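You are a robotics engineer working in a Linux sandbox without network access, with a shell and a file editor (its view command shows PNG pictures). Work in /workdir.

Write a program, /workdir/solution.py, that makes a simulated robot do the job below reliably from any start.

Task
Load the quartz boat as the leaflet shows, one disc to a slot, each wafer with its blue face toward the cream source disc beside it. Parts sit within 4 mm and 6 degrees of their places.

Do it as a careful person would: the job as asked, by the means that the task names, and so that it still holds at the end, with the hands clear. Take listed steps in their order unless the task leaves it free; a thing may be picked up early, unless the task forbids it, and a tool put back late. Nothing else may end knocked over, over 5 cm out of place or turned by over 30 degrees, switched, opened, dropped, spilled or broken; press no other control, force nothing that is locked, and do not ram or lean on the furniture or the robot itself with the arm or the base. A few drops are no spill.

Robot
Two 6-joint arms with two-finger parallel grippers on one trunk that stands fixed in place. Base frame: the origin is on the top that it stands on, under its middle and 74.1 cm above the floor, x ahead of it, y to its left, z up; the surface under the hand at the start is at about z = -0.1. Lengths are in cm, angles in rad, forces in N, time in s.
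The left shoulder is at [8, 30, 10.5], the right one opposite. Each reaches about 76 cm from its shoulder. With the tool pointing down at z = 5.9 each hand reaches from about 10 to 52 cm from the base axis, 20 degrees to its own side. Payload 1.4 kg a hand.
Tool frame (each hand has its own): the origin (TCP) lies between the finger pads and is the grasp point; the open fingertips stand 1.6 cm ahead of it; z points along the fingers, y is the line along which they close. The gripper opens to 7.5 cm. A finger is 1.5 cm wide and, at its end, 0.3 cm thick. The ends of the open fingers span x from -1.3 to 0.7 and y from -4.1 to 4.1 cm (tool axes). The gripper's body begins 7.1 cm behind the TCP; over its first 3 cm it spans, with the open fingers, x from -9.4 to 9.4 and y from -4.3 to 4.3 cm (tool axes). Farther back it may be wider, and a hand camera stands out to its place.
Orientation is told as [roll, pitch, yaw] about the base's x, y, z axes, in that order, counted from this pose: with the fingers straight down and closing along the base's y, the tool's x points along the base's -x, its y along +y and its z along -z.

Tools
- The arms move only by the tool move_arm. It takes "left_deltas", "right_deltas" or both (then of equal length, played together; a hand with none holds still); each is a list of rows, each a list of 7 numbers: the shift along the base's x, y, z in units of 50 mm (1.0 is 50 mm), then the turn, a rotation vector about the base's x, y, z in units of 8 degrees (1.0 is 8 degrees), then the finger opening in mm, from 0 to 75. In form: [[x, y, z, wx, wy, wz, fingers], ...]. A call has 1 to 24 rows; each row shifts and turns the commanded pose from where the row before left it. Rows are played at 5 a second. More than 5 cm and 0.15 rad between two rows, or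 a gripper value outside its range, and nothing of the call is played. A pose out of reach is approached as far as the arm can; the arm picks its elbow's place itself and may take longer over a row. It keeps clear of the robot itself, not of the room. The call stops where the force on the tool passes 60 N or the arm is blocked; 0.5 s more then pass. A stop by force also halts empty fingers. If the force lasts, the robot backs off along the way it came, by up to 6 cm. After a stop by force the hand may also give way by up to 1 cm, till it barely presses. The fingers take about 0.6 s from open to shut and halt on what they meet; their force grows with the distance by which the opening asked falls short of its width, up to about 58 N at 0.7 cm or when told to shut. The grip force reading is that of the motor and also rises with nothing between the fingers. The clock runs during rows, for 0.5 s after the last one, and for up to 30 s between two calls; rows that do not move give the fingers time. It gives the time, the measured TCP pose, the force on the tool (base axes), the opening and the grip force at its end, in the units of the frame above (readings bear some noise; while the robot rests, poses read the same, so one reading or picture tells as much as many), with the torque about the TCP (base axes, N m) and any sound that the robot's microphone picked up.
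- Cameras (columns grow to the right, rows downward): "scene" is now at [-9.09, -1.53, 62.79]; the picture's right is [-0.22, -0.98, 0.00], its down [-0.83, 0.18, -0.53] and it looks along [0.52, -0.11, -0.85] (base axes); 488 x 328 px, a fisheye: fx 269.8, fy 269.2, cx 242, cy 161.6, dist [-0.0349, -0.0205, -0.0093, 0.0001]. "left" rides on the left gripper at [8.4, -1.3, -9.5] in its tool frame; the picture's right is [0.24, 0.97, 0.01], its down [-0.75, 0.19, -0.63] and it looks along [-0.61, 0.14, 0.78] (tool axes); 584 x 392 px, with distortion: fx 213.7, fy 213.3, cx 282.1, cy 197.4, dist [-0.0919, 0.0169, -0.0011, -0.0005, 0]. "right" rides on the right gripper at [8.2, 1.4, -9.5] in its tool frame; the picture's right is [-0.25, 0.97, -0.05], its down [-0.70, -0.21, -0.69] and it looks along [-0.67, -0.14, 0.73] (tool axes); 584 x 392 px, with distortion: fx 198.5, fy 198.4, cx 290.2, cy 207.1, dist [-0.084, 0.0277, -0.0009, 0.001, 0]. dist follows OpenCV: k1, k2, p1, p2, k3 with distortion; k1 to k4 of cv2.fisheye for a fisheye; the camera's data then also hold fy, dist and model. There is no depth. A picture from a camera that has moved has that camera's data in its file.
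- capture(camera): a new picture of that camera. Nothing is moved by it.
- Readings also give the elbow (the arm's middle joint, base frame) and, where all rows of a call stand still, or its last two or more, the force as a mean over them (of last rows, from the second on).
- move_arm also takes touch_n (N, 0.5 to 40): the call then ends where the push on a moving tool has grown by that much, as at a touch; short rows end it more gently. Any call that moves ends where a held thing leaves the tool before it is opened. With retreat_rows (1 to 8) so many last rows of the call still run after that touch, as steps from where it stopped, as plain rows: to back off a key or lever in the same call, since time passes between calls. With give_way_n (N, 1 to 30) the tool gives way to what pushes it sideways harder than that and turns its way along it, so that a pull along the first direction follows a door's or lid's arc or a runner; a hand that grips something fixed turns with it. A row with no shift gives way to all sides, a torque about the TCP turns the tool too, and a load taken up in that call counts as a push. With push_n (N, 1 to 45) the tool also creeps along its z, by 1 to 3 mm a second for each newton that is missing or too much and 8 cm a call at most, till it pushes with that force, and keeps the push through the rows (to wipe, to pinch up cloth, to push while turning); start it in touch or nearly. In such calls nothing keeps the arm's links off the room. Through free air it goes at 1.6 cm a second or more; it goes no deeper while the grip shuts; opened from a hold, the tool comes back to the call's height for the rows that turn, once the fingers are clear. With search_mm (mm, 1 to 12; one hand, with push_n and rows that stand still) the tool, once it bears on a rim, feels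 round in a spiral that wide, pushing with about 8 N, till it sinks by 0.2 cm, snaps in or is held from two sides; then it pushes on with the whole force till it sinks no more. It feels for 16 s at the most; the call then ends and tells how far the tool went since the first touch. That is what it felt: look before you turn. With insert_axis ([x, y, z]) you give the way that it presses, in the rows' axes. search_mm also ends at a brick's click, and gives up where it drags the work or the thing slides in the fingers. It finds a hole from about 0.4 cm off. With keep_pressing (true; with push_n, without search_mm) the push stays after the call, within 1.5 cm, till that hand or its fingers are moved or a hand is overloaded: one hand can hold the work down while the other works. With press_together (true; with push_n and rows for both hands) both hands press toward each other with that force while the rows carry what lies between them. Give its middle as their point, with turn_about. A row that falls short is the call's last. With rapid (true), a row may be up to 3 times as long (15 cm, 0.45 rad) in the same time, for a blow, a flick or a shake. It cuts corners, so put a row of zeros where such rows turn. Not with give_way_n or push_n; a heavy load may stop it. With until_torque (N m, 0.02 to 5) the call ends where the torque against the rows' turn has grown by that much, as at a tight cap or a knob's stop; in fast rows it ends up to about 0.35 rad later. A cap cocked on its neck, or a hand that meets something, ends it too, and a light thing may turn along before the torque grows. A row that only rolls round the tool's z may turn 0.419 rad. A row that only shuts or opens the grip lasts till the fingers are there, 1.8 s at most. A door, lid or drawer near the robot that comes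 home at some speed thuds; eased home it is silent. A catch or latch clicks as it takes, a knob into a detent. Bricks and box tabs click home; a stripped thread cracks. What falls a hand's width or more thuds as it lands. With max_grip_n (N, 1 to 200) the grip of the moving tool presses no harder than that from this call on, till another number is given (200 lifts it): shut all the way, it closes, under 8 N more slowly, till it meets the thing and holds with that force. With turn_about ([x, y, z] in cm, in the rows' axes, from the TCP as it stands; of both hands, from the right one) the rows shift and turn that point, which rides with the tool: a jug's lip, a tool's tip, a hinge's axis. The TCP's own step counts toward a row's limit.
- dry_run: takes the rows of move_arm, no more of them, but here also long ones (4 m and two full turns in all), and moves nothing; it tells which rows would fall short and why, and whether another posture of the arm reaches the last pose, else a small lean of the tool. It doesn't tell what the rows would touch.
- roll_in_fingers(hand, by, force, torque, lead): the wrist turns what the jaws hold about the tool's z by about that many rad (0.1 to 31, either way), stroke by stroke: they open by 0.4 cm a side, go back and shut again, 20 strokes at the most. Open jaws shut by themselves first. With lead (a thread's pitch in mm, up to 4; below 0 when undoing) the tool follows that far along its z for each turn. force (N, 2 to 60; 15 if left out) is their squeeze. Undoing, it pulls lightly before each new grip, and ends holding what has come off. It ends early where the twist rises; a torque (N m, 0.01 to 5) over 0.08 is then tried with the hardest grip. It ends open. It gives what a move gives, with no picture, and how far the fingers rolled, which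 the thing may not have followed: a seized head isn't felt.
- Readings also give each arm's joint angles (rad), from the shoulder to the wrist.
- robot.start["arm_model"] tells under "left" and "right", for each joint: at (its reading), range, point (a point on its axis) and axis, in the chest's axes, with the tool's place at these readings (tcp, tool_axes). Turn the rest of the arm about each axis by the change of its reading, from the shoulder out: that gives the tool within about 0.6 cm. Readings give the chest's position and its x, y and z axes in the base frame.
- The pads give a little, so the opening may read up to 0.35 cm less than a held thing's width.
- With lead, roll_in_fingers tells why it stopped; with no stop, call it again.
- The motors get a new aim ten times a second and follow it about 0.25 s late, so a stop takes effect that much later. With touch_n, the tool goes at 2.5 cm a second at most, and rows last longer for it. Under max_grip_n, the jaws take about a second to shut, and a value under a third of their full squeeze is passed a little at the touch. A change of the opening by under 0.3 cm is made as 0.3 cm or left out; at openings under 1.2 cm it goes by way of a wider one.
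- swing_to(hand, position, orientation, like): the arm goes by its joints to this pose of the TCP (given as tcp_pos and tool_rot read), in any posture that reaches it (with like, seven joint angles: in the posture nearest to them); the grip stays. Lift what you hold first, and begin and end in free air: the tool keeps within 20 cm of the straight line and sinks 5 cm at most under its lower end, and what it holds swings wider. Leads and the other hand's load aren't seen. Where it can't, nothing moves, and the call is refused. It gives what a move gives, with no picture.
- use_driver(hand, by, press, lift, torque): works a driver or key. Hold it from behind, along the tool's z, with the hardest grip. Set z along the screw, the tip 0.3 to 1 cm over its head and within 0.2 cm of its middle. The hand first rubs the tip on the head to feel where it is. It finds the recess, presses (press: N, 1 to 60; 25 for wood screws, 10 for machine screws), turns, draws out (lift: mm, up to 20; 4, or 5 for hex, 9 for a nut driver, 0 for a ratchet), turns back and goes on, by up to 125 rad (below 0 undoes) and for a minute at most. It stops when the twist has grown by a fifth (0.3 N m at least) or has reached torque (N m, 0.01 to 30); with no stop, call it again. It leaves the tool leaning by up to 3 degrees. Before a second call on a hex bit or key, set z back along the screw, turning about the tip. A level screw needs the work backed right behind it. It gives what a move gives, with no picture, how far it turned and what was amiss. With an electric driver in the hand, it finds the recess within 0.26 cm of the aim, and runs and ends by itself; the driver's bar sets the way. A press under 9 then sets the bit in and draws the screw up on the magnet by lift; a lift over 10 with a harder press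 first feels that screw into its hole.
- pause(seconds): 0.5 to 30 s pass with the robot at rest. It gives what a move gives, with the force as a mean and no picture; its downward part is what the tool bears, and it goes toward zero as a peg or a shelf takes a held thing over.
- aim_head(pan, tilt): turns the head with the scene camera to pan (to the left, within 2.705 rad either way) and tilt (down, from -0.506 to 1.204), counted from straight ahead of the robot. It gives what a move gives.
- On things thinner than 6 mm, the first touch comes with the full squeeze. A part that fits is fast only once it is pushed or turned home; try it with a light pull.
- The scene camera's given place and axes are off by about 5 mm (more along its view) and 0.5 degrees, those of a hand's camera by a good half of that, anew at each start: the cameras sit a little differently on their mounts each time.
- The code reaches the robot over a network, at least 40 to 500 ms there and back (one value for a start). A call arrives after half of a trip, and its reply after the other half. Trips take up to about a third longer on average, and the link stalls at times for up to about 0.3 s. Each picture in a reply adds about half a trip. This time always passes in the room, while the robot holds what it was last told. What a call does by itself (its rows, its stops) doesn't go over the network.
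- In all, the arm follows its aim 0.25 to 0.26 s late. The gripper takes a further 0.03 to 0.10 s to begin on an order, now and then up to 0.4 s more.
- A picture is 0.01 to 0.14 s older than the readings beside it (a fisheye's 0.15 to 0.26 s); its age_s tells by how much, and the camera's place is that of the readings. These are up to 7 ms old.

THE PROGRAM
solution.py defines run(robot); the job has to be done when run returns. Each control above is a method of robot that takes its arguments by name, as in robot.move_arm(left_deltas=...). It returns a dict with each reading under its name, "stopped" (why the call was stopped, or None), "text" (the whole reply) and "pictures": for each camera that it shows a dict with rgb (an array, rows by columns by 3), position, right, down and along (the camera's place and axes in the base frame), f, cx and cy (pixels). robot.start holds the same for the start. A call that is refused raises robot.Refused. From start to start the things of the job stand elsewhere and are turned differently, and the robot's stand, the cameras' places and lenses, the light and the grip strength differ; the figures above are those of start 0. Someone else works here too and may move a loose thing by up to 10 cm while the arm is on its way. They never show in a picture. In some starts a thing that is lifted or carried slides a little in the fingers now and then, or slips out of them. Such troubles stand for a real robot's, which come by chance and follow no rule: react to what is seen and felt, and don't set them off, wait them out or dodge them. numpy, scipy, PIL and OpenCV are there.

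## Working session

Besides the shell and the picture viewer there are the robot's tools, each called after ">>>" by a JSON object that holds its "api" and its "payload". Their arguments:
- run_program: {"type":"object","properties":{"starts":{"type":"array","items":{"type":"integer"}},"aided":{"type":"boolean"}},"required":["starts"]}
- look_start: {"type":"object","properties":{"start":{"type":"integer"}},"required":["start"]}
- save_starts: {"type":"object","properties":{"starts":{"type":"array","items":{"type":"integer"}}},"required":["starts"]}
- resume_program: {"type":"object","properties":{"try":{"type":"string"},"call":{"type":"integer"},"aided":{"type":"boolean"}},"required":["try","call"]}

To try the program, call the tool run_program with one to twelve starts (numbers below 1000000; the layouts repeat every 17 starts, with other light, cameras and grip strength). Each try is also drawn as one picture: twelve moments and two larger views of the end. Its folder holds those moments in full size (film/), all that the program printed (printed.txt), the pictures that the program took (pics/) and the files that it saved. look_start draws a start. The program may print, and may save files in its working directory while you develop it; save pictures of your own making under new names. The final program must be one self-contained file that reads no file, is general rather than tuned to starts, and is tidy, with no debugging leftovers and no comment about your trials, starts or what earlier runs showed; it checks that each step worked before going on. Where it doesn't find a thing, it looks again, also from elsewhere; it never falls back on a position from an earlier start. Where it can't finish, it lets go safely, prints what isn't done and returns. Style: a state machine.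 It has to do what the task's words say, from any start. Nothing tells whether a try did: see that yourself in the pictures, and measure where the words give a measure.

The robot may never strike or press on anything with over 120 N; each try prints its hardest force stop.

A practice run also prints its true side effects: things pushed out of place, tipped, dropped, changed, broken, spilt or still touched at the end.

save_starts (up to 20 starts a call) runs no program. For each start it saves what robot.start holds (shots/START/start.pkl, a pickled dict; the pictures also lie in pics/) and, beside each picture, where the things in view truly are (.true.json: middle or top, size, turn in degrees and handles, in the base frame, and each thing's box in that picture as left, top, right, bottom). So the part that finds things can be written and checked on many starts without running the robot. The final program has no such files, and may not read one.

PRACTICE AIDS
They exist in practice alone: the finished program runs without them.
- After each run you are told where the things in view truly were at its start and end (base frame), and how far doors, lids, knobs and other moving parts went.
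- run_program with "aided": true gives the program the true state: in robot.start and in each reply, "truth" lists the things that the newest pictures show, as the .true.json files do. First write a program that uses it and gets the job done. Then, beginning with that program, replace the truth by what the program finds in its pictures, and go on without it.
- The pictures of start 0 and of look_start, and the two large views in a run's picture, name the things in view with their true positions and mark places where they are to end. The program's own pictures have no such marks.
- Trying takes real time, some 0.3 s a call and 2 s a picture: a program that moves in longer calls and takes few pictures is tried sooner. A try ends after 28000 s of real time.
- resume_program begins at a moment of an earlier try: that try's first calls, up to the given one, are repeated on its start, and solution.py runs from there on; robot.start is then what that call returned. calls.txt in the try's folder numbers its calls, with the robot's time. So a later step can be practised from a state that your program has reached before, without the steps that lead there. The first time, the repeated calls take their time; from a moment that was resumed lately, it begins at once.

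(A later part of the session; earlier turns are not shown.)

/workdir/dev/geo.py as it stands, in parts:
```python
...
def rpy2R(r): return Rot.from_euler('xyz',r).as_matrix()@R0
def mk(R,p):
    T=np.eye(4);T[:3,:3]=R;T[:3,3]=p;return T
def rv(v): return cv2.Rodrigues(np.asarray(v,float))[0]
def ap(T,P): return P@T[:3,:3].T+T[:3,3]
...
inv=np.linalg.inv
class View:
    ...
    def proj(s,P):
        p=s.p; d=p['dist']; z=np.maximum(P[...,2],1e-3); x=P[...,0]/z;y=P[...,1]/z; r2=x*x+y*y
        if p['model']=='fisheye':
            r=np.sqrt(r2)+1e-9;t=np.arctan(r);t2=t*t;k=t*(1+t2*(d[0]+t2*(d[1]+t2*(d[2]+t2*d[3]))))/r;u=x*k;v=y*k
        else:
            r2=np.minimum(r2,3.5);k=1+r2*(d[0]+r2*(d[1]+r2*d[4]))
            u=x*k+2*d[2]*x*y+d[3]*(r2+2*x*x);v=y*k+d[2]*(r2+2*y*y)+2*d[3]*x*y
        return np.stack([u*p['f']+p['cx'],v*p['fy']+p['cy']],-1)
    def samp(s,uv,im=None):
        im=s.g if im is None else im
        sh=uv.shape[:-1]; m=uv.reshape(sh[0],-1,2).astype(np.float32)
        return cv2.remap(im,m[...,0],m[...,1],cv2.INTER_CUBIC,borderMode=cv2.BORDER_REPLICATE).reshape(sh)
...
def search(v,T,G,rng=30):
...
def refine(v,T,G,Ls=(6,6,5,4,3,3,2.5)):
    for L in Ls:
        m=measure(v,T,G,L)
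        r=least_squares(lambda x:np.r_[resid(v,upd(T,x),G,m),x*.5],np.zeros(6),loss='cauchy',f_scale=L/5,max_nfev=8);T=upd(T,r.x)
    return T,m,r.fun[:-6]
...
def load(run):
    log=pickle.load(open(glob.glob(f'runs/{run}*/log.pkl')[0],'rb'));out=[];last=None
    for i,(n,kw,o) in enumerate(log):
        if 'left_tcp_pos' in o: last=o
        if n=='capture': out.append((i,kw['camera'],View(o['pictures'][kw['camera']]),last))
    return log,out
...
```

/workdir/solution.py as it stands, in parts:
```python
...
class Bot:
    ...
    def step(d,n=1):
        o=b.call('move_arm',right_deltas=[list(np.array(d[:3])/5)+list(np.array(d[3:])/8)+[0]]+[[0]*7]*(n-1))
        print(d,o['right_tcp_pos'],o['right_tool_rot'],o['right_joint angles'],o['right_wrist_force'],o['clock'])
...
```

View /workdir/tmp/a.png

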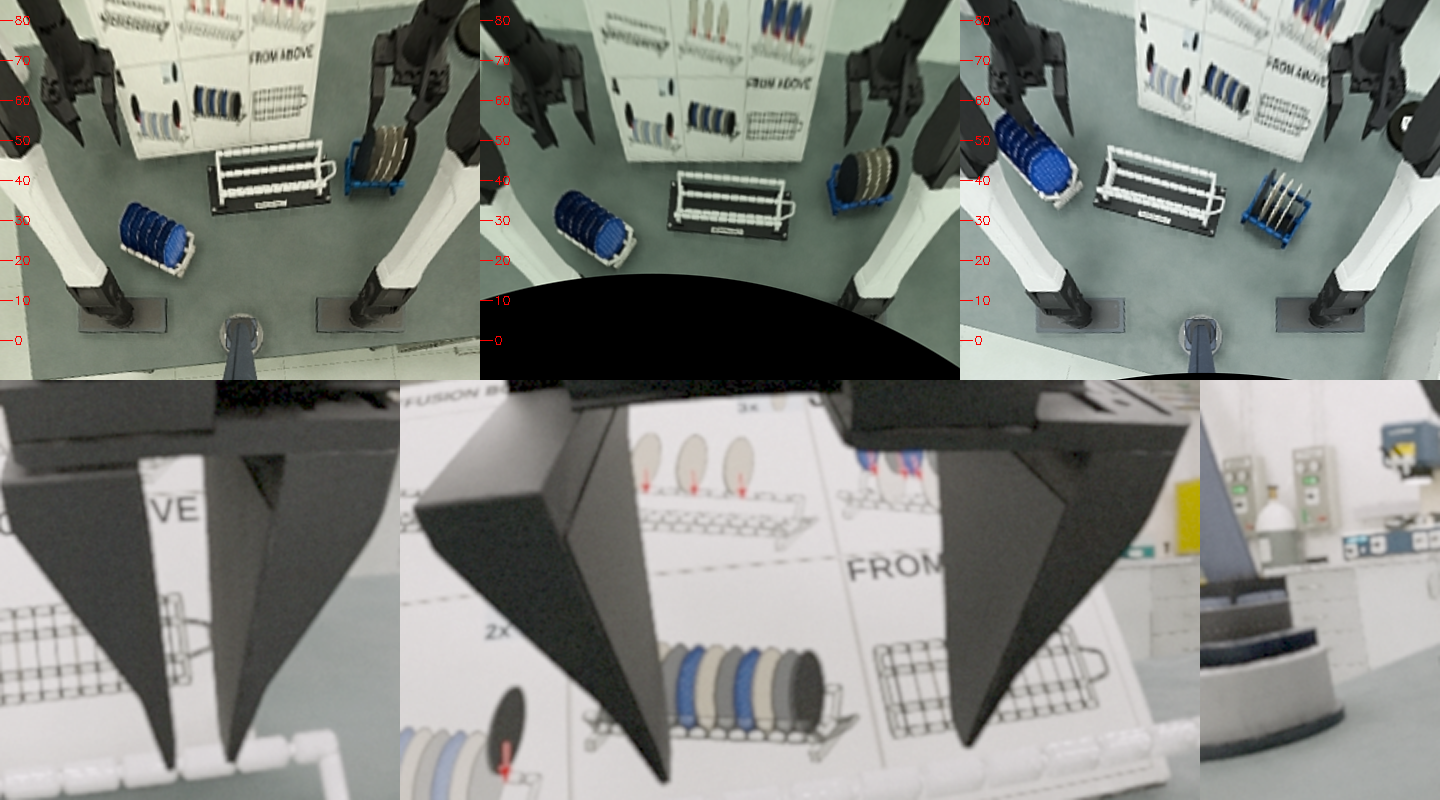

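```bash
cd /workdir; mkdir -p src; cat > src/a_head.py <<'E'
"""Load the quartz diffusion boat as its leaflet shows.

Lengths are in cm and angles in rad; poses are 4 x 4 matrices. A rack (the boat
or a cassette) has its origin at the centre of the disc in its middle, x along
its rods and z up. A disc has x along its normal (out of a wafer's blue face)
and z toward a wafer's flat.
"""
import itertools
from dataclasses import dataclass

import cv2
import numpy as np
from scipy.spatial.transform import Rotation

SOURCE, WAFER, BAFFLE = "source disc", "wafer", "baffle"
LEAFLET_SLOTS = (BAFFLE, WAFER, SOURCE, WAFER, WAFER, SOURCE, WAFER, WAFER, SOURCE, WAFER, BAFFLE)
LEAFLET_STEPS = (SOURCE, WAFER, BAFFLE)

# Nominal sizes of discs and racks; all of them share one scale, which is measured.
RADIUS = 5.0
FLAT = 4.73
THICKNESS = {SOURCE: 0.22, WAFER: 0.1, BAFFLE: 0.3}
PITCH = 2.2
ROD = 0.6
RODS = np.array([[-4.91, -1.96], [-2.215, -4.72], [2.215, -4.72], [4.91, -1.96]])
STRUT = 0.428
OVERHANG = 1.5
FOOT = 6.41
PLATE = 0.8

EX, EY, EZ = np.eye(3)
TOOL_DOWN = np.diag([-1.0, 1.0, -1.0])


class Trouble(Exception):
    """A step did not come out as it should."""


# ---------------------------------------------------------------- geometry

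def pose(rotation=None, shift=(0.0, 0.0, 0.0)):
    shift = np.asarray(shift, float)
    rotation = np.eye(3) if rotation is None else rotation
    out = np.zeros(np.broadcast_shapes(rotation.shape[:-2], shift.shape[:-1]) + (4, 4))
    out[..., :3, :3], out[..., :3, 3], out[..., 3, 3] = rotation, shift, 1.0
    return out


def turn(vector):
    return cv2.Rodrigues(np.array(vector, float))[0]


def twist(step):
    """Pose of a rotation vector followed by a shift."""
    return pose(turn(step[:3]), step[3:6])


def untwist(frame):
    return np.r_[Rotation.from_matrix(frame[:3, :3]).as_rotvec(), frame[:3, 3]]


def invert(frame):
    return np.linalg.inv(frame)


def carry(frame, points):
    return points @ frame[:3, :3].T + frame[:3, 3]


def shifted(frame, shift):
    return pose(shift=shift) @ frame


def norm(vectors):
    return np.sqrt(dot(vectors, vectors))


def dot(a, b):
    return np.sum(np.multiply(a, b), axis=-1)


def unit(vectors):
    return vectors / (norm(vectors)[..., None] + 1e-12)


def between(start, end, reach=3.0, sweep=0.12):
    """Poses on the straight way from start (left out) to end."""
    spin = Rotation.from_matrix(end[:3, :3] @ start[:3, :3].T).as_rotvec()
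    shift = end[:3, 3] - start[:3, 3]
    count = int(max(1, np.ceil(norm(shift) / reach), np.ceil(norm(spin) / sweep)))
    return [pose(turn(spin * t) @ start[:3, :3], start[:3, 3] + shift * t)
            for t in np.arange(1, count + 1) / count]


E
cat > dev/survey.py <<'E'
import pickle
class Arm:
    def __init__(s,name): s.name=name; s.base=np.array([6,30 if name=='left' else -30,10.5])
    def joints(s,T):
        x,z,p=T[...,:3,0],T[...,:3,2],T[...,:3,3]
        W=p-16.62*z-4.4*x-s.base
        q1=np.arctan2(W[...,1],W[...,0]);e=np.stack([np.cos(q1),np.sin(q1),0*q1],-1);n=np.stack([-np.sin(q1),np.cos(q1),0*q1],-1)
        phi=np.arctan2((z*e).sum(-1),z[...,2])%(2*np.pi);q5=np.arcsin((z*n).sum(-1))
        r=np.hypot(W[...,0],W[...,1])-2-7.4*np.sin(phi);h=W[...,2]-7.4*np.cos(phi)
        c=(r*r+h*h-26.4**2-25.23**2)/(2*26.4*25.23);b=np.arccos(np.clip(c,-1,1))
        q2=np.arctan2(r,h)-np.arctan2(25.23*np.sin(b),26.4+25.23*np.cos(b));q3=b+.24;q4=phi-q2-q3
        x0=e*np.cos(phi)[...,None]-EZ*np.sin(phi)[...,None]
        q6=np.arctan2((np.cross(x0,x)*z).sum(-1),(x0*x).sum(-1))
        m=np.min([b-.35,2.81-b,q2+1.536,2.06-q2,1.536-abs(q4),1.2-abs(q5),2.06-abs(q6),2.5-abs(q1),np.hypot(W[...,0],W[...,1])/10-.9],0)
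        return np.stack([q1,q2,q3,q4,q5,q6],-1),m
    def fk(s,q):
        e=np.array([np.cos(q[0]),np.sin(q[0]),0]);n=np.cross(EZ,e);d=lambda a:e*np.sin(a)+EZ*np.cos(a)
        sh=s.base+2*e;el=sh+26.4*d(q[1]);j4=el+25.23*d(q[1]+q[2]-.24);phi=q[1:4].sum();W=j4+7.4*d(phi)
        x0=d(phi+np.pi/2);z=d(phi)*np.cos(q[4])+n*np.sin(q[4]);x=x0*np.cos(q[5])+np.cross(z,x0)*np.sin(q[5])
        T=pose(np.array([x,np.cross(z,x),z]).T,W+16.62*z+4.4*x)
        return T,(sh,el,j4,W,x0,n)
    def pts(s,q):
        T,(sh,el,j4,W,x0,n)=s.fk(q)
        return np.vstack([carry(T,np.array([[0,0,0],[8,0,-10],[-8,0,-7],[-4,0,-10]])),j4,W-5*x0])
def run(robot):
    log=[('start',{},robot.start)];last=[robot.start]
    def call(name,**kw):
        o=getattr(robot,name)(**kw);log.append((name,kw,o))
        if 'left_tcp_pos' in o:last[0]=o
        return o
    read=lambda h:pose(Rotation.from_euler('xyz',last[0][h+'_tool_rot']).as_matrix()@TOOL_DOWN,last[0][h+'_tcp_pos'])
    cmd={h:read(h) for h in('left','right')};A={h:Arm(h) for h in cmd}
    def go(h,q,w):
        q0=A[h].joints(cmd[h])[0];rows=[]
        for t in np.linspace(0,1,int(abs(q-q0).max()/.09)+2)[1:]:
            for T in between(cmd[h],A[h].fk(q0+(q-q0)*t)[0],4.5,.14):
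                rows.append(list((T-cmd[h])[:3,3]/5)+list(np.degrees(Rotation.from_matrix(T[:3,:3]@cmd[h][:3,:3].T).as_rotvec())/8)+[w]);cmd[h]=T
        for i in range(0,len(rows),24):
            o=call('move_arm',**{h+'_deltas':rows[i:i+24]})
            if o['stopped']: print(o['stopped'])
        print(h,q.round(2),untwist(invert(cmd[h])@read(h)).round(3),[k for k in o if 'reach' in k])
    c=np.array([t for t in robot.start['truth'] if t['name']=='quartz boat'][0]['centre'])
    def free(h,q):
        P=A[h].pts(q)
        return P[:,2].min()>15.5 and (P[:,0]-np.clip(P[:,2],0,25)*.3).max()<c[0]+6 and norm(P[:,:2]).min()>14 and norm(P[:,:2]-A[h].base[:2]).min()>11 and norm(P[:,:2]-A[h].base[:2]*[1,-1]).min()>20
    rng=np.random.default_rng(0)
    park={'left':np.array([.8,-.3,1.7,1.2,0,0]),'right':np.array([-.8,-.3,1.7,1.2,0,0])}
    try:
        for h in cmd: go(h,A[h].joints(cmd[h])[0]+[0,-.3,0,0,0,0],75);go(h,park[h],12)
        for pan in(0,.5,-.5): call('aim_head',pan=pan,tilt=.98);call('capture',camera='scene')
        for h in cmd:
            p=robot.start['pictures'][h];S=robot.start
            X=invert(pose(Rotation.from_euler('xyz',S[h+'_tool_rot']).as_matrix()@TOOL_DOWN,S[h+'_tcp_pos']))@pose(np.array([p['right'],p['down'],p['along']]).T,p['position'])
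            q0=park[h];n=0
            while n<22:
                q=rng.uniform([-1.4,-.9,.9,-.8,-1,-1.9],[1.4,1.2,2.7,1.45,1,1.9]);T=A[h].fk(q)[0];v=carry(invert(T@X),c)
                if not(15<norm(v)<34 and unit(v)[2]>.8 and unit(v)[1]<-.1 and A[h].joints(T)[1]>.08 and np.allclose(A[h].joints(T)[0],q,atol=1e-3) and abs(unit((T@X)[:3,3]-c)[1])<.7): continue
                if all(free(h,q0+(q-q0)*t) for t in np.linspace(0.1,1,12)) and (n<21 or all(free(h,q+(park[h]-q)*t) for t in np.linspace(0,.9,12))):
                    go(h,q,[12,40,0,75][n%4]);call('capture',camera=h);q0=q;n+=1
            go(h,park[h],12)
    finally: pickle.dump(log,open('log.pkl','wb'))
E
cat src/a_head.py dev/survey.py > solution.py
```

```text
(no output)
```

>>> {"api": "run_program", "payload": {"starts": [2,5,13], "aided": true}}

```text
start 2: the program ran to its end; ended at 195 s after 107 calls; force stops 0; side effects: none; picture: runs/005_start2/film.png
truly, at the start (base frame, cm): carbide baffle middle [27.0, -21.5, 5.8], turned -32.0 degrees; device wafer middle [36.5, 33.4, 5.7], turned -48.0 degrees; source disc middle [28.1, -19.7, 5.8], turned -32.0 degrees; device wafer middle [38.1, 34.9, 5.7], turned -48.0 degrees; device wafer middle [39.7, 36.4, 5.7], turned -48.0 degrees; source disc middle [29.3, -17.8, 5.8], turned -32.0 degrees; device wafer middle [41.4, 37.9, 5.7], turned -48.0 degrees; device wafer middle [43.0, 39.4, 5.7], turned -48.0 degrees; source disc middle [30.4, -16.0, 5.8], turned -32.0 degrees; device wafer middle [44.6, 40.8, 5.7], turned -48.0 degrees; carbide baffle middle [31.6, -14.1, 5.8], turned -32.0 degrees; transfer cassette middle [40.6, 37.2, 2.0], turned -138.0 degrees; transfer cassette middle [29.3, -17.8, 2.0],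 turned -122.0 degrees; quartz boat middle [34.5, 8.3, 2.8], turned -105.0 degrees; wafer carrier middle [51.6, -52.6, 0.2], turned -102.0 degrees; leaflet middle [59.7, -8.2, 12.9], turned -109.0 degrees
truly, at the end (base frame, cm): carbide baffle middle [27.0, -21.5, 5.8], turned -32.0 degrees; device wafer middle [36.5, 33.4, 5.7], turned -48.0 degrees; source disc middle [28.1, -19.7, 5.8], turned -32.0 degrees; device wafer middle [38.1, 34.9, 5.7], turned -48.0 degrees; device wafer middle [39.7, 36.4, 5.7], turned -48.0 degrees; source disc middle [29.3, -17.8, 5.8], turned -32.0 degrees; device wafer middle [41.4, 37.9, 5.7], turned -48.0 degrees; device wafer middle [43.0, 39.4, 5.7], turned -48.0 degrees; source disc middle [30.4, -16.0, 5.8], turned -32.0 degrees; device wafer middle [44.6, 40.8, 5.7], turned -48.0 degrees; carbide baffle middle [31.6, -14.1, 5.8], turned -32.0 degrees; cleanroom wipe middle [3.2, -65.8, 11.5], its own corners [[12.2, -60.0, 11.5], [-2.2, -57.0, 11.6], [-5.5, -71.4, 11.5], [8.9, -74.2, 12.1]], 100% lying open; transfer cassette middle [40.6, 37.2, 2.0], turned -138.0 degrees; wafer carrier middle [51.6, -52.6, 0.2], turned -102.0 degrees; transfer cassette middle [29.3, -17.8, 2.0], turned -122.0 degrees
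0.25  1.6   1.12 -0.05 -0.55] [-0.004  0.004 -0.001 -0.116  0.027  0.141] []
left [-0.41 -0.45  1.88  1.28 -0.65  0.59] [-0.005  0.001 -0.001 -0.251  0.236  0.054] []
left [-1.07 -0.52  2.1   0.92  0.24  1.51] [ 0.001  0.001 -0.002  0.125  0.193  0.009] []
left [-0.51 -0.25  1.71  1.17  0.16  0.15] [ 0.001 -0.003  0.006 -0.118  0.029  0.108] []
left [ 0.8 -0.3  1.7  1.2  0.   0. ] [-0.001 -0.001  0.003  0.042 -0.201 -0.007] []
right [ 1.17 -0.11  1.85  0.64 -0.26 -1.78] [-0.    -0.001  0.003  0.095 -0.022 -0.142] []
right [ 1.07  0.26  1.37  0.96 -0.3   0.74] [-0.005 -0.002 -0.001  0.013  0.056 -0.079] []
right [0.64 0.27 1.31 0.95 0.29 1.22] [ 0.006 -0.001 -0.004  0.043 -0.225  0.261] []
right [ 1.12  0.47  1.11  1.17 -0.46  0.58] [-0.006 -0.     0.008 -0.058 -0.013  0.057] []
right [ 1.11  0.35  1.15  1.3  -0.19  1.27] [ 0.004 -0.001 -0.006  0.025  0.002  0.328] []
right [ 1.21  0.53  1.03  1.11 -0.43  0.42] [-0.     0.     0.01   0.039 -0.106  0.004] []
right [ 0.99  0.4   0.97  1.41 -0.36  1.82] [ 0.003 -0.004 -0.008  0.181 -0.044  0.202] []
right [ 0.69  0.08  1.72  0.72 -0.02  1.63] [ 0.004 -0.002  0.001  0.056  0.034  0.243] []
right [ 0.9  -0.02  1.61  1.05  0.02  0.74] [ 0.006  0.004  0.001  0.05  -0.134  0.285] []
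right [ 0.74  0.42  1.19  1.08  0.29 -0.62] [ 0.005  0.005  0.003 -0.069  0.069  0.   ] []
right [ 0.67 -0.47  2.25  0.38  0.18  0.72] [-0.     0.007 -0.005  0.128  0.144  0.123] []
right [ 0.83  0.27  1.31  1.16  0.19 -0.18] [ 0.002 -0.003  0.002  0.085 -0.009 -0.059] []
right [0.63 0.46 1.12 1.41 0.47 1.63] [-0.001 -0.006 -0.005  0.1   -0.011  0.09 ] []
right [0.56 0.05 1.57 1.04 0.22 1.67] [ 0.008  0.001 -0.008  0.258 -0.007  0.222] []
right [ 1.26 -0.36  2.17  0.44 -0.36 -0.17] [-0.     0.002  0.005  0.062  0.02   0.127] []
right [ 1.02  0.4   1.23  1.25 -0.55 -0.01] [ 0.    -0.001 -0.007  0.063  0.096 -0.099] []
right [ 1.22 -0.35  2.1   0.65 -0.45 -0.23] [ 0.004  0.005 -0.003 -0.06  -0.028  0.075] []
right [ 1.14 -0.34  2.17  0.47 -0.12 -0.28] [ 0.003 -0.     0.     0.009  0.1    0.022] []
right [ 1.19 -0.08  1.86  0.91 -0.39 -0.61] [-0.003 -0.003  0.006 -0.012  0.023  0.104] []
right [ 0.81  0.16  1.41  1.16  0.39 -1.38] [ 0.005  0.002 -0.002 -0.04   0.051  0.047] []
right [ 1.02  0.04  1.57  1.25  0.3  -0.98] [-0.001 -0.003 -0.002 -0.075 -0.088 -0.003] []
right [ 0.48 -0.56  2.28  0.52  0.3   1.02] [-0.     0.004 -0.005  0.158  0.026  0.09 ] []
right [-0.8 -0.3  1.7  1.2  0.   0. ] [-0.008  0.001  0.003  0.069  0.23   0.035] []

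start 5: the program ran to its end; ended at 193 s after 101 calls; force stops 0; side effects: none; picture: runs/005_start5/film.png
truly, at the start (base frame, cm): carbide baffle middle [30.1, -37.7, 5.0], turned -35.0 degrees; device wafer middle [36.8, 26.3, 4.9], turned 21.0 degrees; source disc middle [31.3, -36.0, 5.0], turned -35.0 degrees; device wafer middle [36.1, 28.3, 4.9], turned 21.0 degrees; device wafer middle [35.4, 30.2, 4.9], turned 21.0 degrees; source disc middle [32.4, -34.3, 5.0], turned -35.0 degrees; device wafer middle [34.6, 32.1, 4.9], turned 21.0 degrees; device wafer middle [33.9, 34.1, 4.9], turned 21.0 degrees; source disc middle [33.6, -32.6, 5.0], turned -35.0 degrees; device wafer middle [33.2, 36.0, 4.9], turned 21.0 degrees; carbide baffle middle [34.8, -30.9, 5.0], turned -35.0 degrees; transfer cassette middle [35.0, 31.1, 1.4], turned -69.0 degrees; transfer cassette middle [32.4, -34.3, 1.4], turned -125.0 degrees; quartz boat middle [36.3, -4.2, 2.2], turned -93.0 degrees; leaflet middle [63.1, 0.3, 11.6], turned -82.0 degrees; wafer carrier middle [65.9, -60.2, -0.2], turned -90.0 degrees
truly, at the end (base frame, cm): carbide baffle middle [30.1, -37.7, 5.0], turned -35.0 degrees; device wafer middle [36.8, 26.3, 4.9], turned 21.0 degrees; source disc middle [31.3, -36.0, 5.0], turned -35.0 degrees; device wafer middle [36.1, 28.3, 4.9], turned 21.0 degrees; device wafer middle [35.4, 30.2, 4.9], turned 21.0 degrees; source disc middle [32.4, -34.3, 5.0], turned -35.0 degrees; device wafer middle [34.6, 32.1, 4.9], turned 21.0 degrees; device wafer middle [33.9, 34.1, 4.9], turned 21.0 degrees; source disc middle [33.6, -32.6, 5.0], turned -35.0 degrees; device wafer middle [33.2, 36.0, 4.9], turned 21.0 degrees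; carbide baffle middle [34.8, -30.9, 5.0], turned -35.0 degrees; transfer cassette middle [32.4, -34.3, 1.4], turned -125.0 degrees; transfer cassette middle [35.0, 31.1, 1.4], turned -69.0 degrees; cleanroom wipe middle [21.5, -83.4, 11.1], its own corners [[29.0, -75.8, 11.1], [14.3, -76.0, 11.2], [14.1, -90.7, 11.1], [28.8, -90.4, 11.7]], 100% lying open
eft [-0.64  0.31  1.14  1.31 -0.44  0.49] [-0.003 -0.005 -0.004  0.226  0.127 -0.159] []
left [-0.74  0.3   1.09  1.27 -0.07 -0.18] [ 0.002  0.002 -0.001  0.116  0.209  0.007] []
left [-0.29  0.19  1.61  1.04 -0.68 -1.75] [-0.001 -0.005  0.005 -0.156  0.022  0.023] []
left [-0.29  0.13  1.51  1.15 -0.41 -1.73] [-0.005 -0.     0.     0.006  0.098  0.272] []
left [ 0.8 -0.3  1.7  1.2  0.   0. ] [ 0.006 -0.001  0.001 -0.021  0.165  0.007] []
right [ 1.25 -0.21  1.95  0.94 -0.69 -1.31] [-0.002 -0.001  0.004 -0.041 -0.146 -0.073] []
right [ 0.39  0.32  1.06  1.44  0.26 -0.56] [ 0.006 -0.001 -0.004 -0.003  0.042 -0.139] []
right [ 0.48 -0.14  1.75  0.97  0.17 -1.16] [-0.003  0.002  0.006  0.06   0.076 -0.048] []
right [0.58 0.05 1.31 1.28 0.17 0.38] [ 0.002 -0.    -0.004 -0.07  -0.026 -0.109] []
right [0.51 0.03 1.54 1.1  0.08 1.64] [ 0.003  0.003 -0.007  0.264 -0.059 -0.149] []
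right [ 0.63  0.08  1.62  1.14  0.16 -0.19] [ 0.004 -0.007  0.001 -0.079 -0.122 -0.244] []
right [ 1.12 -0.07  1.76  0.98 -0.85 -0.42] [-0.008  0.002  0.002  0.022  0.092 -0.025] []
right [0.64 0.05 1.37 1.3  0.04 0.89] [ 0.001  0.002 -0.003  0.006 -0.061  0.09 ] []
right [ 1.05  0.24  1.39  1.1  -0.73  1.66] [ 0.003  0.004  0.003 -0.016 -0.22  -0.113] []
right [ 0.9  -0.02  1.61  1.05  0.02  0.74] [0.002 0.001 0.002 0.188 0.146 0.076] []
right [ 0.49  0.05  1.49  1.3   0.6  -0.12] [ 0.006 -0.001  0.002  0.102  0.07  -0.036] []
right [ 0.67 -0.47  2.25  0.38  0.18  0.72] [ 0.005  0.001  0.    -0.037 -0.096 -0.018] []
right [ 0.31 -0.54  2.12  0.97  0.28  0.29] [-0.003  0.001  0.     0.057 -0.04   0.073] []
right [-0.09  0.1   1.69  1.37  0.64  0.51] [ 0.    -0.004 -0.008 -0.003 -0.185 -0.005] []
right [ 0.71 -0.4   1.95  1.05 -0.27  0.27] [-0.     0.009  0.003 -0.005 -0.022 -0.042] []
right [ 0.91 -0.19  2.    0.91 -0.56  1.89] [ 0.004  0.001 -0.002 -0.069 -0.215  0.043] []
right [0.56 0.05 1.57 1.04 0.22 1.67] [ 0.    -0.004  0.001  0.009 -0.02   0.031] []
right [ 0.89 -0.21  2.09  0.44 -0.33 -0.39] [-0.004  0.002  0.005  0.09  -0.047  0.027] []
right [ 1.02  0.4   1.23  1.25 -0.55 -0.01] [-0.003 -0.002 -0.001  0.12  -0.049 -0.076] []
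right [ 1.22 -0.35  2.1   0.65 -0.45 -0.23] [ 0.005  0.007  0.005 -0.026 -0.062 -0.111] []
right [ 1.03 -0.32  1.98  1.37 -0.62  0.8 ] [-0.007 -0.    -0.002  0.197 -0.05  -0.096] []
right [ 1.19 -0.08  1.86  0.91 -0.39 -0.61] [-0.001  0.006  0.003  0.153 -0.054 -0.085] []
right [-0.8 -0.3  1.7  1.2  0.   0. ] [-0.     0.001 -0.007 -0.096 -0.002  0.029] []

start 13: the program ran to its end; ended at 231 s after 109 calls; force stops 0; side effects: none; picture: runs/005_start13/film.png
truly, at the start (base frame, cm): carbide baffle middle [32.8, -42.6, 5.8], turned -2.0 degrees; device wafer middle [40.7, 12.2, 5.7], turned 3.0 degrees; source disc middle [32.8, -40.5, 5.8], turned -2.0 degrees; device wafer middle [40.6, 14.3, 5.7], turned 3.0 degrees; device wafer middle [40.5, 16.3, 5.7], turned 3.0 degrees; source disc middle [32.9, -38.5, 5.8], turned -2.0 degrees; device wafer middle [40.4, 18.4, 5.7], turned 3.0 degrees; device wafer middle [40.3, 20.4, 5.7], turned 3.0 degrees; source disc middle [33.0, -36.4, 5.8], turned -2.0 degrees; device wafer middle [40.2, 22.5, 5.7], turned 3.0 degrees; carbide baffle middle [33.1, -34.3, 5.8], turned -2.0 degrees; transfer cassette middle [32.9, -38.5, 2.2], turned -92.0 degrees; transfer cassette middle [40.4, 17.3, 2.2], turned -87.0 degrees; quartz boat middle [28.6, -9.5, 3.0], turned -105.0 degrees; leaflet middle [55.8, -4.6, 12.5], turned -112.0 degrees; swab tub middle [77.7, 39.0, 6.3], turned -153.0 degrees
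truly, at the end (base frame, cm): carbide baffle middle [32.8, -42.6, 5.8], turned -2.0 degrees; device wafer middle [40.7, 12.2, 5.7], turned 3.0 degrees; source disc middle [32.8, -40.5, 5.8], turned -2.0 degrees; device wafer middle [40.6, 14.3, 5.7], turned 3.0 degrees; device wafer middle [40.5, 16.3, 5.7], turned 3.0 degrees; source disc middle [32.9, -38.5, 5.8], turned -2.0 degrees; device wafer middle [40.4, 18.4, 5.7], turned 3.0 degrees; device wafer middle [40.3, 20.4, 5.7], turned 3.0 degrees; source disc middle [33.0, -36.4, 5.8], turned -2.0 degrees; device wafer middle [40.2, 22.5, 5.7], turned 3.0 degrees; carbide baffle middle [33.1, -34.3, 5.8], turned -2.0 degrees; transfer cassette middle [32.9, -38.5, 2.2], turned -92.0 degrees; wafer carrier middle [46.0, -70.4, 0.6], turned -102.0 degrees; transfer cassette middle [40.4, 17.3, 2.2], turned -87.0 degrees
0.18  1.69  1.38 -0.86 -1.31] [-0.001 -0.007 -0.002  0.012  0.193  0.088] []
left [-1.23  0.19  1.18  1.26  0.11  1.43] [-0.    -0.004 -0.005 -0.017 -0.103 -0.004] []
left [-0.49 -0.08  2.07  0.4  -0.98 -0.79] [-0.008 -0.003  0.003  0.107  0.031  0.064] []
left [-1.07 -0.19  1.97  0.55 -0.1  -0.33] [-0.003 -0.001 -0.001  0.199 -0.058  0.107] []
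left [ 0.8 -0.3  1.7  1.2  0.   0. ] [ 0.001  0.003  0.001  0.145 -0.017  0.141] []
right [-0.46 -0.45  2.31  1.09  0.84  0.7 ] [ 0.    -0.007  0.001 -0.14   0.118 -0.035] []
right [ 0.88 -0.03  1.42  1.37 -0.41 -0.49] [-0.003 -0.005  0.01  -0.037 -0.055  0.089] []
right [ 0.47  0.15  1.51  1.27 -0.03  1.34] [-0.005 -0.005 -0.006 -0.051  0.074 -0.146] []
right [ 0.09 -0.15  1.84  1.13  0.78  0.86] [ 0.    -0.004  0.007 -0.082  0.117  0.142] []
right [0.13 0.02 1.68 1.16 0.76 0.49] [-0.006 -0.002  0.006 -0.029 -0.023  0.031] []
right [ 0.57 -0.19  1.73  1.38  0.51 -0.2 ] [-0.004 -0.003  0.003 -0.178 -0.199  0.045] []
right [ 1.24 -0.38  1.76  1.14 -0.51 -1.09] [-0.008  0.001  0.005  0.124 -0.056  0.119] []
right [ 1.09  0.1   1.61  1.23 -0.54  0.74] [-0.006 -0.001 -0.003 -0.046 -0.043  0.032] []
right [ 0.78 -0.45  2.02  1.21  0.26 -1.15] [-0.002 -0.     0.003  0.023 -0.175 -0.07 ] []
right [ 0.8  -0.4   1.9   1.07 -0.08 -1.88] [-0.008 -0.007 -0.     0.063  0.118  0.061] []
right [0.62 0.08 1.54 1.25 0.11 0.46] [ 0.004 -0.001 -0.002 -0.041 -0.052  0.069] []
right [ 0.42 -0.22  1.77  1.41  0.52 -1.53] [ 0.     0.004  0.007  0.161 -0.19   0.054] []
right [ 1.17  0.17  1.59  1.38 -0.85  0.03] [-0.006  0.001  0.002  0.016 -0.055  0.11 ] []
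right [ 0.84 -0.28  1.73  1.35 -0.02 -0.54] [-0.002 -0.003  0.002 -0.104 -0.099 -0.072] []
right [ 1.12 -0.49  2.04  1.02 -0.25 -1.72] [-0.003 -0.     0.004  0.109 -0.039  0.031] []
right [0.38 0.17 1.56 1.38 0.35 0.47] [-0.002 -0.    -0.007  0.016 -0.043 -0.041] []
right [ 0.83 -0.18  1.46  1.37  0.14  0.25] [-0.003  0.002  0.005 -0.099 -0.125  0.055] []
right [ 0.8  -0.44  1.92  1.33 -0.05 -1.19] [-0.002 -0.006  0.007  0.001 -0.065 -0.089] []
right [ 1.27 -0.54  2.11  1.09 -0.39 -1.32] [-0.005 -0.004  0.005  0.121 -0.002  0.025] []
right [ 1.22 -0.08  1.58  1.28 -0.41 -1.58] [ 0.001 -0.008  0.005 -0.047  0.058 -0.029] []
right [ 0.69 -0.14  1.75  1.39 -0.03 -1.53] [-0.001 -0.002 -0.     0.067 -0.101 -0.104] []
right [ 1.03 -0.31  1.85  1.14 -0.69 -0.73] [-0.009 -0.004  0.002 -0.012 -0.162  0.068] []
right [-0.8 -0.3  1.7  1.2  0.   0. ] [-0.004 -0.001 -0.003 -0.034  0.047  0.062] []
```

```bash
cd /workdir; ls runs
```

```text
002_start1
003_start0
004_start8
005_start13
005_start2
005_start5
```

```bash
cd /workdir; export OMP_NUM_THREADS=1 OPENBLAS_NUM_THREADS=1; sed -i 's/^G=dict.*/G=dict(a1=4.91,h1=1.96,a2=2.215,h2=4.72,r=0.6,xe=12.5,re=0.428)/' dev/geo.py; cat > dev/fit5.py <<'E'
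import sys; sys.path.insert(0,'dev')
from geo import *
from multiprocessing import Pool
def job(run):
    log,V=load(run);b=[t for t in log[0][2]['truth'] if t['name']=='quartz boat'][0];s=b['size'][0]/29.3
    R=rv([0,0,np.radians(b['yaw'])]);Tw=mk(R,np.array(b['centre'])+R@[-1.62*s,0,3.89*s]);out=[]
    for i,h,v,last in V:
        if h=='scene':continue
        T=inv(v.T)@Tw;T[:3,3]/=s
        try: T1=search(v,T,G,24);T1,m,r=refine(v,T1,G)
        except Exception as e: continue
        out.append((i,h,T1,v.T,mk(rpy2R(last[h+'_tool_rot']),last[h+'_tcp_pos']),len(r),np.median(abs(r))))
    return run,Tw,s,out
pickle.dump(Pool(2).map(job,['005_start2','005_start5','005_start13']),open('tmp/f5.pkl','wb'))
E
time python3 dev/fit5.py; cat > dev/cal.py <<'E'
exec(open('src/a_head.py').read());exec(open('dev/survey.py').read())
from scipy.optimize import least_squares
np.set_printoptions(suppress=True,linewidth=200,precision=2)
def torque(A,q):
    T,(sh,el,j4,W,x0,n)=A.fk(q);z=T[:3,2]
    M=[(1.4,sh+.6*(el-sh)),(1.0,(el+j4)/2+.1*(j4-el)),(.8,(j4+W)/2),(.8,W+8*z)]
    t=lambda p,ax,k:sum(m*np.cross(c-p,-EZ)@ax for m,c in M[k:])*.098
    return np.array([0,t(sh,n,0),t(el,n,1),t(j4,n,2),t(W,-x0,3),0])
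for run,Tw,s,out in pickle.load(open('tmp/f5.pkl','rb')):
  for h in('left','right'):
    A=Arm(h);D=[o for o in out if o[1]==h and o[5]>70 and o[6]<.2]
    Q=[A.joints(o[4])[0] for o in D];tq=[torque(A,q) for q in Q];X=invert(D[0][4])@D[0][3]
    for mode in(0,1,2):
        def f(x,full=False):
            r=[]
            for j,(o,q,t) in enumerate(zip(D,Q,tq)):
                T=o[2].copy();T[:3,3]*=s*(1+x[22]/100)
                qq=q+np.radians(x[:6]+t*np.r_[0,x[6:10],0]*(mode>0));qq[0]+=np.radians(x[23+j])*(mode>1)
                E=untwist(invert(Tw@twist(np.r_[0,0,np.radians(x[18]),x[19:22]]))@A.fk(qq)[0]@X@twist(np.r_[np.radians(x[10:13]),x[13:16]])@T)
                r.append(np.r_[np.degrees(E[:3]),E[3:]])
            if full: return np.array(r)
            return np.r_[(np.array(r)/[.2,.2,.2,.07,.07,.07]).ravel(),x/np.r_[[3]*6,[1]*4,[.3]*3,[.25]*3,1,1,.3,.05,.05,.05,2,[.1]*len(D)]]
        x=least_squares(f,np.zeros(23+len(D))).x
        if mode==0: print(run,h,len(D),'raw',np.sqrt((f(x*0,True)**2).mean(0)))
        print('   rms',f(x,True).std(0),'off',x[:6],'sag',x[6:10],'X',x[10:16],'boat',x[18:23])
E
python3 dev/cal.py
```

```text
005_start2 left 22 raw [1.02 0.74 1.39 0.25 0.27 0.37]
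   rms [0.16 0.11 0.16 0.05 0.04 0.08] off [-0.45 -0.55  0.69 -1.19  0.45 -1.4 ] sag [-0.  0. -0. -0.] X [ 0.02  0.34  0.26 -0.05  0.04 -0.59] boat [-0.49  0.04  0.17  0.04  0.19]
   rms [0.13 0.13 0.16 0.05 0.04 0.05] off [-0.45 -1.04  1.85 -1.48  0.44 -1.43] sag [ 0.06 -0.13  0.25  0.04] X [ 0.02  0.34  0.25 -0.04  0.07 -0.58] boat [-0.46  0.01  0.08  0.   -0.  ]
   rms [0.12 0.13 0.12 0.03 0.04 0.05] off [-0.44 -1.03  1.81 -1.48  0.44 -1.43] sag [ 0.06 -0.13  0.26  0.01] X [ 0.02  0.35  0.26 -0.03  0.07 -0.56] boat [-0.46  0.01  0.08  0.01 -0.03]
005_start2 right 22 raw [2.17 0.35 1.19 0.42 0.26 0.28]
   rms [0.17 0.14 0.17 0.05 0.1  0.06] off [ 0.77 -0.05  0.37 -1.04 -1.18 -1.75] sag [ 0.  0. -0. -0.] X [-0.24  0.13  0.05  0.13  0.08 -0.09] boat [ 0.49 -0.08  0.05  0.04  0.54]
   rms [0.13 0.13 0.16 0.05 0.09 0.06] off [ 0.77 -0.62  1.15 -1.11 -1.19 -1.77] sag [ 0.03 -0.09  0.26  0.74] X [-0.22  0.12  0.04  0.15  0.01  0.04] boat [ 0.51 -0.01  0.02  0.02  0.46]
   rms [0.13 0.13 0.1  0.04 0.04 0.06] off [ 0.76 -0.64  1.2  -1.11 -1.16 -1.8 ] sag [ 0.03 -0.1   0.3   0.68] X [-0.23  0.13  0.04  0.16  0.    0.06] boat [ 0.54 -0.01  0.02  0.02  0.47]
005_start5 left 22 raw [0.28 0.32 0.51 0.31 0.55 0.26]
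   rms [0.1  0.17 0.15 0.07 0.06 0.09] off [ 0.26 -0.25  0.66 -0.38 -0.76  0.16] sag [0. 0. 0. 0.] X [-0.14  0.33  0.35 -0.07 -0.06 -0.62] boat [0.27 0.07 0.05 0.02 0.5 ]
   rms [0.1  0.16 0.15 0.07 0.05 0.08] off [ 0.26 -0.97  1.14 -0.67 -0.76  0.16] sag [ 0.07 -0.04  0.44  0.01] X [-0.16  0.35  0.38 -0.08 -0.08 -0.53] boat [0.28 0.02 0.   0.02 0.3 ]
   rms [0.1  0.16 0.11 0.05 0.03 0.08] off [ 0.28 -0.95  1.05 -0.66 -0.8   0.23] sag [ 0.07 -0.03  0.45  0.04] X [-0.16  0.37  0.39 -0.08 -0.09 -0.52] boat [0.22 0.02 0.01 0.02 0.27]
005_start5 right 22 raw [0.86 2.12 1.37 1.02 0.39 0.55]
   rms [0.16 0.17 0.14 0.07 0.08 0.09] off [-0.21  0.37 -0.12  1.44 -1.72  0.55] sag [-0.  0. -0.  0.] X [-0.03 -0.04 -0.11  0.23 -0.05 -0.44] boat [-0.01  0.18 -0.18 -0.06  1.14]
   rms [0.17 0.17 0.15 0.07 0.07 0.07] off [-0.18  0.69 -2.64  1.71 -1.72  0.55] sag [-0.01  0.34 -0.03 -0.19] X [-0.03 -0.05 -0.12  0.23 -0.1  -0.4 ] boat [ 0.01  0.1  -0.1  -0.03  1.24]
   rms [0.17 0.17 0.1  0.05 0.04 0.07] off [-0.18  0.68 -2.57  1.7  -1.72  0.52] sag [-0.01  0.33 -0.   -0.19] X [-0.04 -0.05 -0.12  0.24 -0.1  -0.37] boat [ 0.03  0.1  -0.09 -0.03  1.17]
005_start13 left 22 raw [1.89 2.63 0.42 1.43 0.53 0.98]
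   rms [0.16 0.11 0.15 0.07 0.07 0.12] off [-0.91 -1.29  1.57 -3.46 -1.23 -0.83] sag [0. 0. 0. 0.] X [-0.19  0.08  0.07  0.1  -0.36 -0.07] boat [-0.89  0.19  0.24  0.04 -1.04]
   rms [0.18 0.12 0.14 0.06 0.06 0.07] off [-0.82 -2.78  2.43 -3.58 -1.39 -0.88] sag [ 0.13 -0.07  0.41  0.99] X [-0.1   0.18  0.15  0.12 -0.39  0.03] boat [-0.8   0.07  0.11  0.02 -0.94]
   rms [0.18 0.12 0.13 0.04 0.04 0.07] off [-0.81 -2.8   2.51 -3.6  -1.38 -0.87] sag [ 0.13 -0.08  0.42  0.94] X [-0.09  0.18  0.15  0.12 -0.39  0.03] boat [-0.8   0.07  0.11  0.02 -0.96]
005_start13 right 22 raw [0.83 0.88 0.75 0.3  0.63 0.47]
   rms [0.2  0.17 0.14 0.06 0.09 0.07] off [-0.17 -0.09  0.32 -0.53  1.11 -1.56] sag [ 0.  0. -0.  0.] X [-0.08  0.22  0.15  0.01  0.08 -0.74] boat [ 0.83 -0.12  0.12  0.08 -0.16]
   rms [0.16 0.18 0.14 0.06 0.08 0.07] off [-0.15 -0.24  1.07 -0.83  1.13 -1.55] sag [ 0.02 -0.11  0.54  0.15] X [-0.06  0.19  0.13 -0.    0.05 -0.66] boat [ 0.85 -0.11  0.12  0.03 -0.36]
   rms [0.17 0.18 0.09 0.05 0.05 0.07] off [-0.14 -0.3   1.01 -0.85  1.11 -1.54] sag [ 0.02 -0.09  0.54  0.1 ] X [-0.04  0.2   0.14 -0.    0.06 -0.69] boat [ 0.84 -0.1   0.11  0.02 -0.27]
real	1m0.300s
user	1m29.818s
sys	0m0.570s
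```

```bash
cd /workdir; export OMP_NUM_THREADS=1 OPENBLAS_NUM_THREADS=1; cat >> dev/cal.py <<'E'
    globals().setdefault('XX',{})[run,h]=X@twist(np.r_[np.radians(x[10:13]),x[13:16]])
pickle.dump(XX,open('tmp/X.pkl','wb'))
E
python3 dev/cal.py >/dev/null; cat > dev/finger.py <<'E'
import sys; sys.path.insert(0,'dev')
from geo import *
np.set_printoptions(suppress=True,linewidth=200,precision=3)
XX=pickle.load(open('tmp/X.pkl','rb'));S=[]
for j,((run,h),X) in enumerate(XX.items()):
    log,V=load(run);V=[v for v in V if v[1]==h]
    for k in range(4):
        p=dict(V[k][2].p);p['rgb']=np.mean([v[2].rgb for v in V[k::4]],0).astype(np.uint8);w=[v[3][h+'_width'] for v in V[k::4]]
        if j==0: print(w)
        S.append((j,View(p),inv(X),np.mean(w)))
# z, xback, xfront, inner, outer_front, outer_back
F=np.array([[1.6,-.7,.6,0,.18,.18],[-.3,-2.3,.7,0.03,.5,.4],[-5.,-7.5,.7,.2,2.1,2.1]])
def hulls(F,w):
    out=[]
    for sg in(1,-1):
        sec=[np.array([[xb,sg*(w/2+g),z],[xf,sg*(w/2+g),z],[xf,sg*(w/2+t),z],[xb,sg*(w/2+tb),z]]) for z,xb,xf,g,t,tb in F]
        out+=[np.vstack(sec[i:i+2]) for i in range(len(sec)-1)]
    return np.array(out)
def meas(v,T,F,w,L):
    H=hulls(F,w);U=v.proj(ap(T,H)).astype(np.float32);I=[cv2.convexHull(u,returnPoints=False)[:,0] for u in U];out=[];s=np.arange(-L,L+.01,.25)
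    for k,idx in enumerate(I):
        for a,b in zip(idx,np.roll(idx,-1)):
            if a>=4 and b>=4: continue
            d=U[k,b]-U[k,a];l=np.linalg.norm(d);n=np.array([d[1],-d[0]])/l;n*=np.sign(n@(U[k,a]-U[k].mean(0)));c=int(l/6)+1
            for t in(np.arange(c)+.5)/c:
                uv=v.proj(ap(T,H[k,a]*(1-t)+H[k,b]*t))
                if any(cv2.pointPolygonTest(U[m][I[m]],tuple(map(float,uv+n*e)),False)>0 for m in range(4) for e in(1.5,4)):continue
                pr=v.samp((uv+s[:,None]*n)[None])[0];g=pr[4:]-pr[:-4];j=g.argmax()
                if 0<j<len(g)-1 and g[j]>8: out.append((k,a,b,t,*(uv+n*(s[j+2]+.125*(g[j-1]-g[j+1])/(g[j-1]-2*g[j]+g[j+1]))),*n))
    return np.array(out)
dX=np.zeros((6,7))
TT=lambda T,d:mk(rv(np.radians(d[:3])),d[3:6])@T
for L in(7,5,4,3,2.5,2.5):
    M=[meas(v,TT(T,dX[j]),F,w,L) for j,v,T,w in S]
    def f(x):
        Fx=F+x[:18].reshape(3,6);d=x[18:].reshape(6,7);r=[]
        for (j,v,T,w),m in zip(S,M):
            H=hulls(Fx,w);k,a,b=m[:,:3].astype(int).T;t=m[:,3:4]
            r.append(((v.proj(ap(TT(T,d[j]),H[k,a]*(1-t)+H[k,b]*t))-m[:,4:6])*m[:,6:8]).sum(1)+d[j,6])
        r=np.concatenate(r);r=np.sign(r)*np.sqrt(np.log1p((r/(L/8))**2))*L/8
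        return np.r_[r,(d/[.3,.3,.3,.1,.1,.15,.3]).ravel()*1,x[:18]*1]
    r=least_squares(f,np.r_[np.zeros(18),dX.ravel()],max_nfev=10);F=F+r.x[:18].reshape(3,6);dX=r.x[18:].reshape(6,7)
print(F);print(dX);print(np.median(abs(r.fun)))
ims=[]
for j,v,T,w in S[:4]+S[12:16]:
    im=cv2.resize((255*(v.rgb[:,:,::-1]/255.)**.6).astype(np.uint8),None,fx=3,fy=3,interpolation=cv2.INTER_CUBIC)
    for u in v.proj(ap(TT(T,dX[j]),hulls(F,w))): cv2.polylines(im,[cv2.convexHull(np.round(u*3+1).astype(np.int32))],True,(0,0,255))
    u=v.proj(ap(T,np.array([0,w/2*(w>3),1.6]))).astype(int)*3;ims.append(im[u[1]-40:u[1]+330,u[0]-170:u[0]+200][::-1,::-1])
cv2.imwrite('tmp/a.png',np.vstack([np.hstack(ims[:4]),np.hstack(ims[4:])]))
E
python3 dev/finger.py
```

```text
[1.22, 1.16, 1.16, 1.16, 1.22, 1.2]
[4.02, 3.96, 3.96, 3.96, 4.02, 4.0]
[0.0, 0.0, 0.0, 0.0, 0.0]
[7.48, 7.44, 7.44, 7.5, 7.48]
[[ 1.437 -0.528  0.557  0.017  0.349  0.148]
 [ 0.069 -1.734  0.591  0.014  0.185  0.27 ]
 [-5.081 -6.424  0.544  0.331  2.363  2.1  ]]
[[-0.083 -0.124  0.008 -0.022  0.096 -0.096  0.083]
 [ 0.027 -0.061  0.104  0.031 -0.035 -0.094 -0.063]
 [ 0.058 -0.054  0.182 -0.053 -0.053  0.024  0.05 ]
 [ 0.131  0.056 -0.121  0.043 -0.14  -0.054 -0.049]
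 [-0.002  0.017 -0.01  -0.129  0.034  0.166  0.037]
 [-0.112 -0.107  0.111  0.13   0.013 -0.027 -0.053]]
0.12288374935377105
```

View /workdir/tmp/a.png

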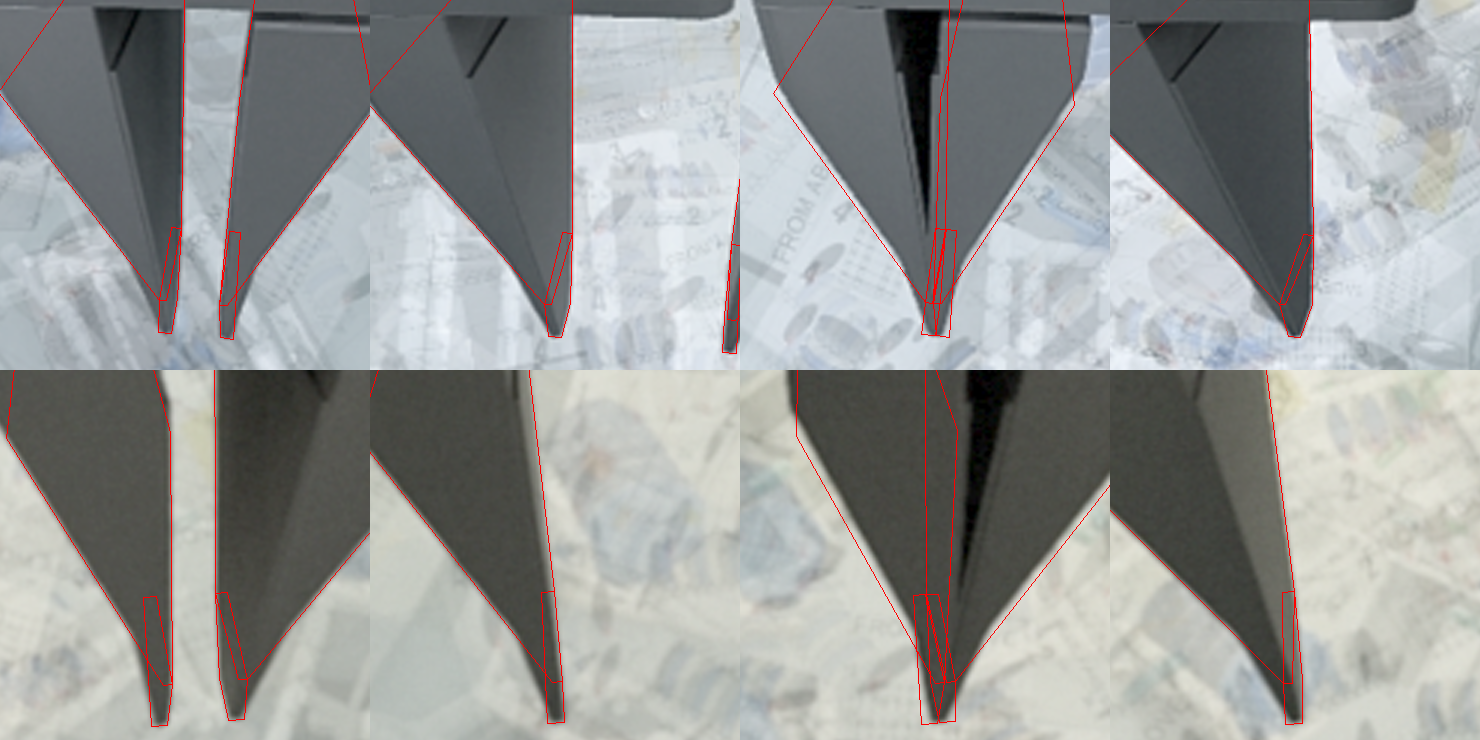

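```bash
cd /workdir; export OMP_NUM_THREADS=1 OPENBLAS_NUM_THREADS=1; python3 - <<'E'
s=open('dev/finger.py').read()
s=s.replace("F=np.array([[1.6,-.7,.6,0,.18,.18],[-.3,-2.3,.7,0.03,.5,.4],[-5.,-7.5,.7,.2,2.1,2.1]])","F=np.array([[1.5,-.6,.6,0,.2,.2],[-.9,-2.6,.6,0.06,.56,.4],[-5.,-6.4,.6,.3,2.33,2.1]])")
s=s.replace("np.mean(w)))","np.mean(w) or -.24))").replace("for L in(7,5,4,3,2.5,2.5)","for L in(4,3,2.5,2,2)").replace("x[:18]*1]","x[:18]*(30 if L>2.6 else 4)]")
open('dev/finger.py','w').write(s)
E
python3 dev/finger.py
```

```text
[1.22, 1.16, 1.16, 1.16, 1.22, 1.2]
[4.02, 3.96, 3.96, 3.96, 4.02, 4.0]
[0.0, 0.0, 0.0, 0.0, 0.0]
[7.48, 7.44, 7.44, 7.5, 7.48]
[[ 1.422 -0.651  0.568  0.01   0.28   0.23 ]
 [-1.211 -2.87   0.542  0.081  0.751  0.402]
 [-5.02  -6.376  0.557  0.335  2.331  2.1  ]]
[[-0.057 -0.12  -0.012 -0.025  0.099 -0.092  0.08 ]
 [ 0.018 -0.043  0.125  0.029 -0.033 -0.106 -0.023]
 [ 0.061 -0.052  0.184 -0.053 -0.057  0.033  0.051]
 [ 0.093  0.063 -0.096  0.043 -0.144 -0.05  -0.027]
 [-0.003  0.028 -0.037 -0.132  0.034  0.164  0.039]
 [-0.071 -0.12   0.112  0.134  0.022 -0.034 -0.033]]
0.11641855100313672
```

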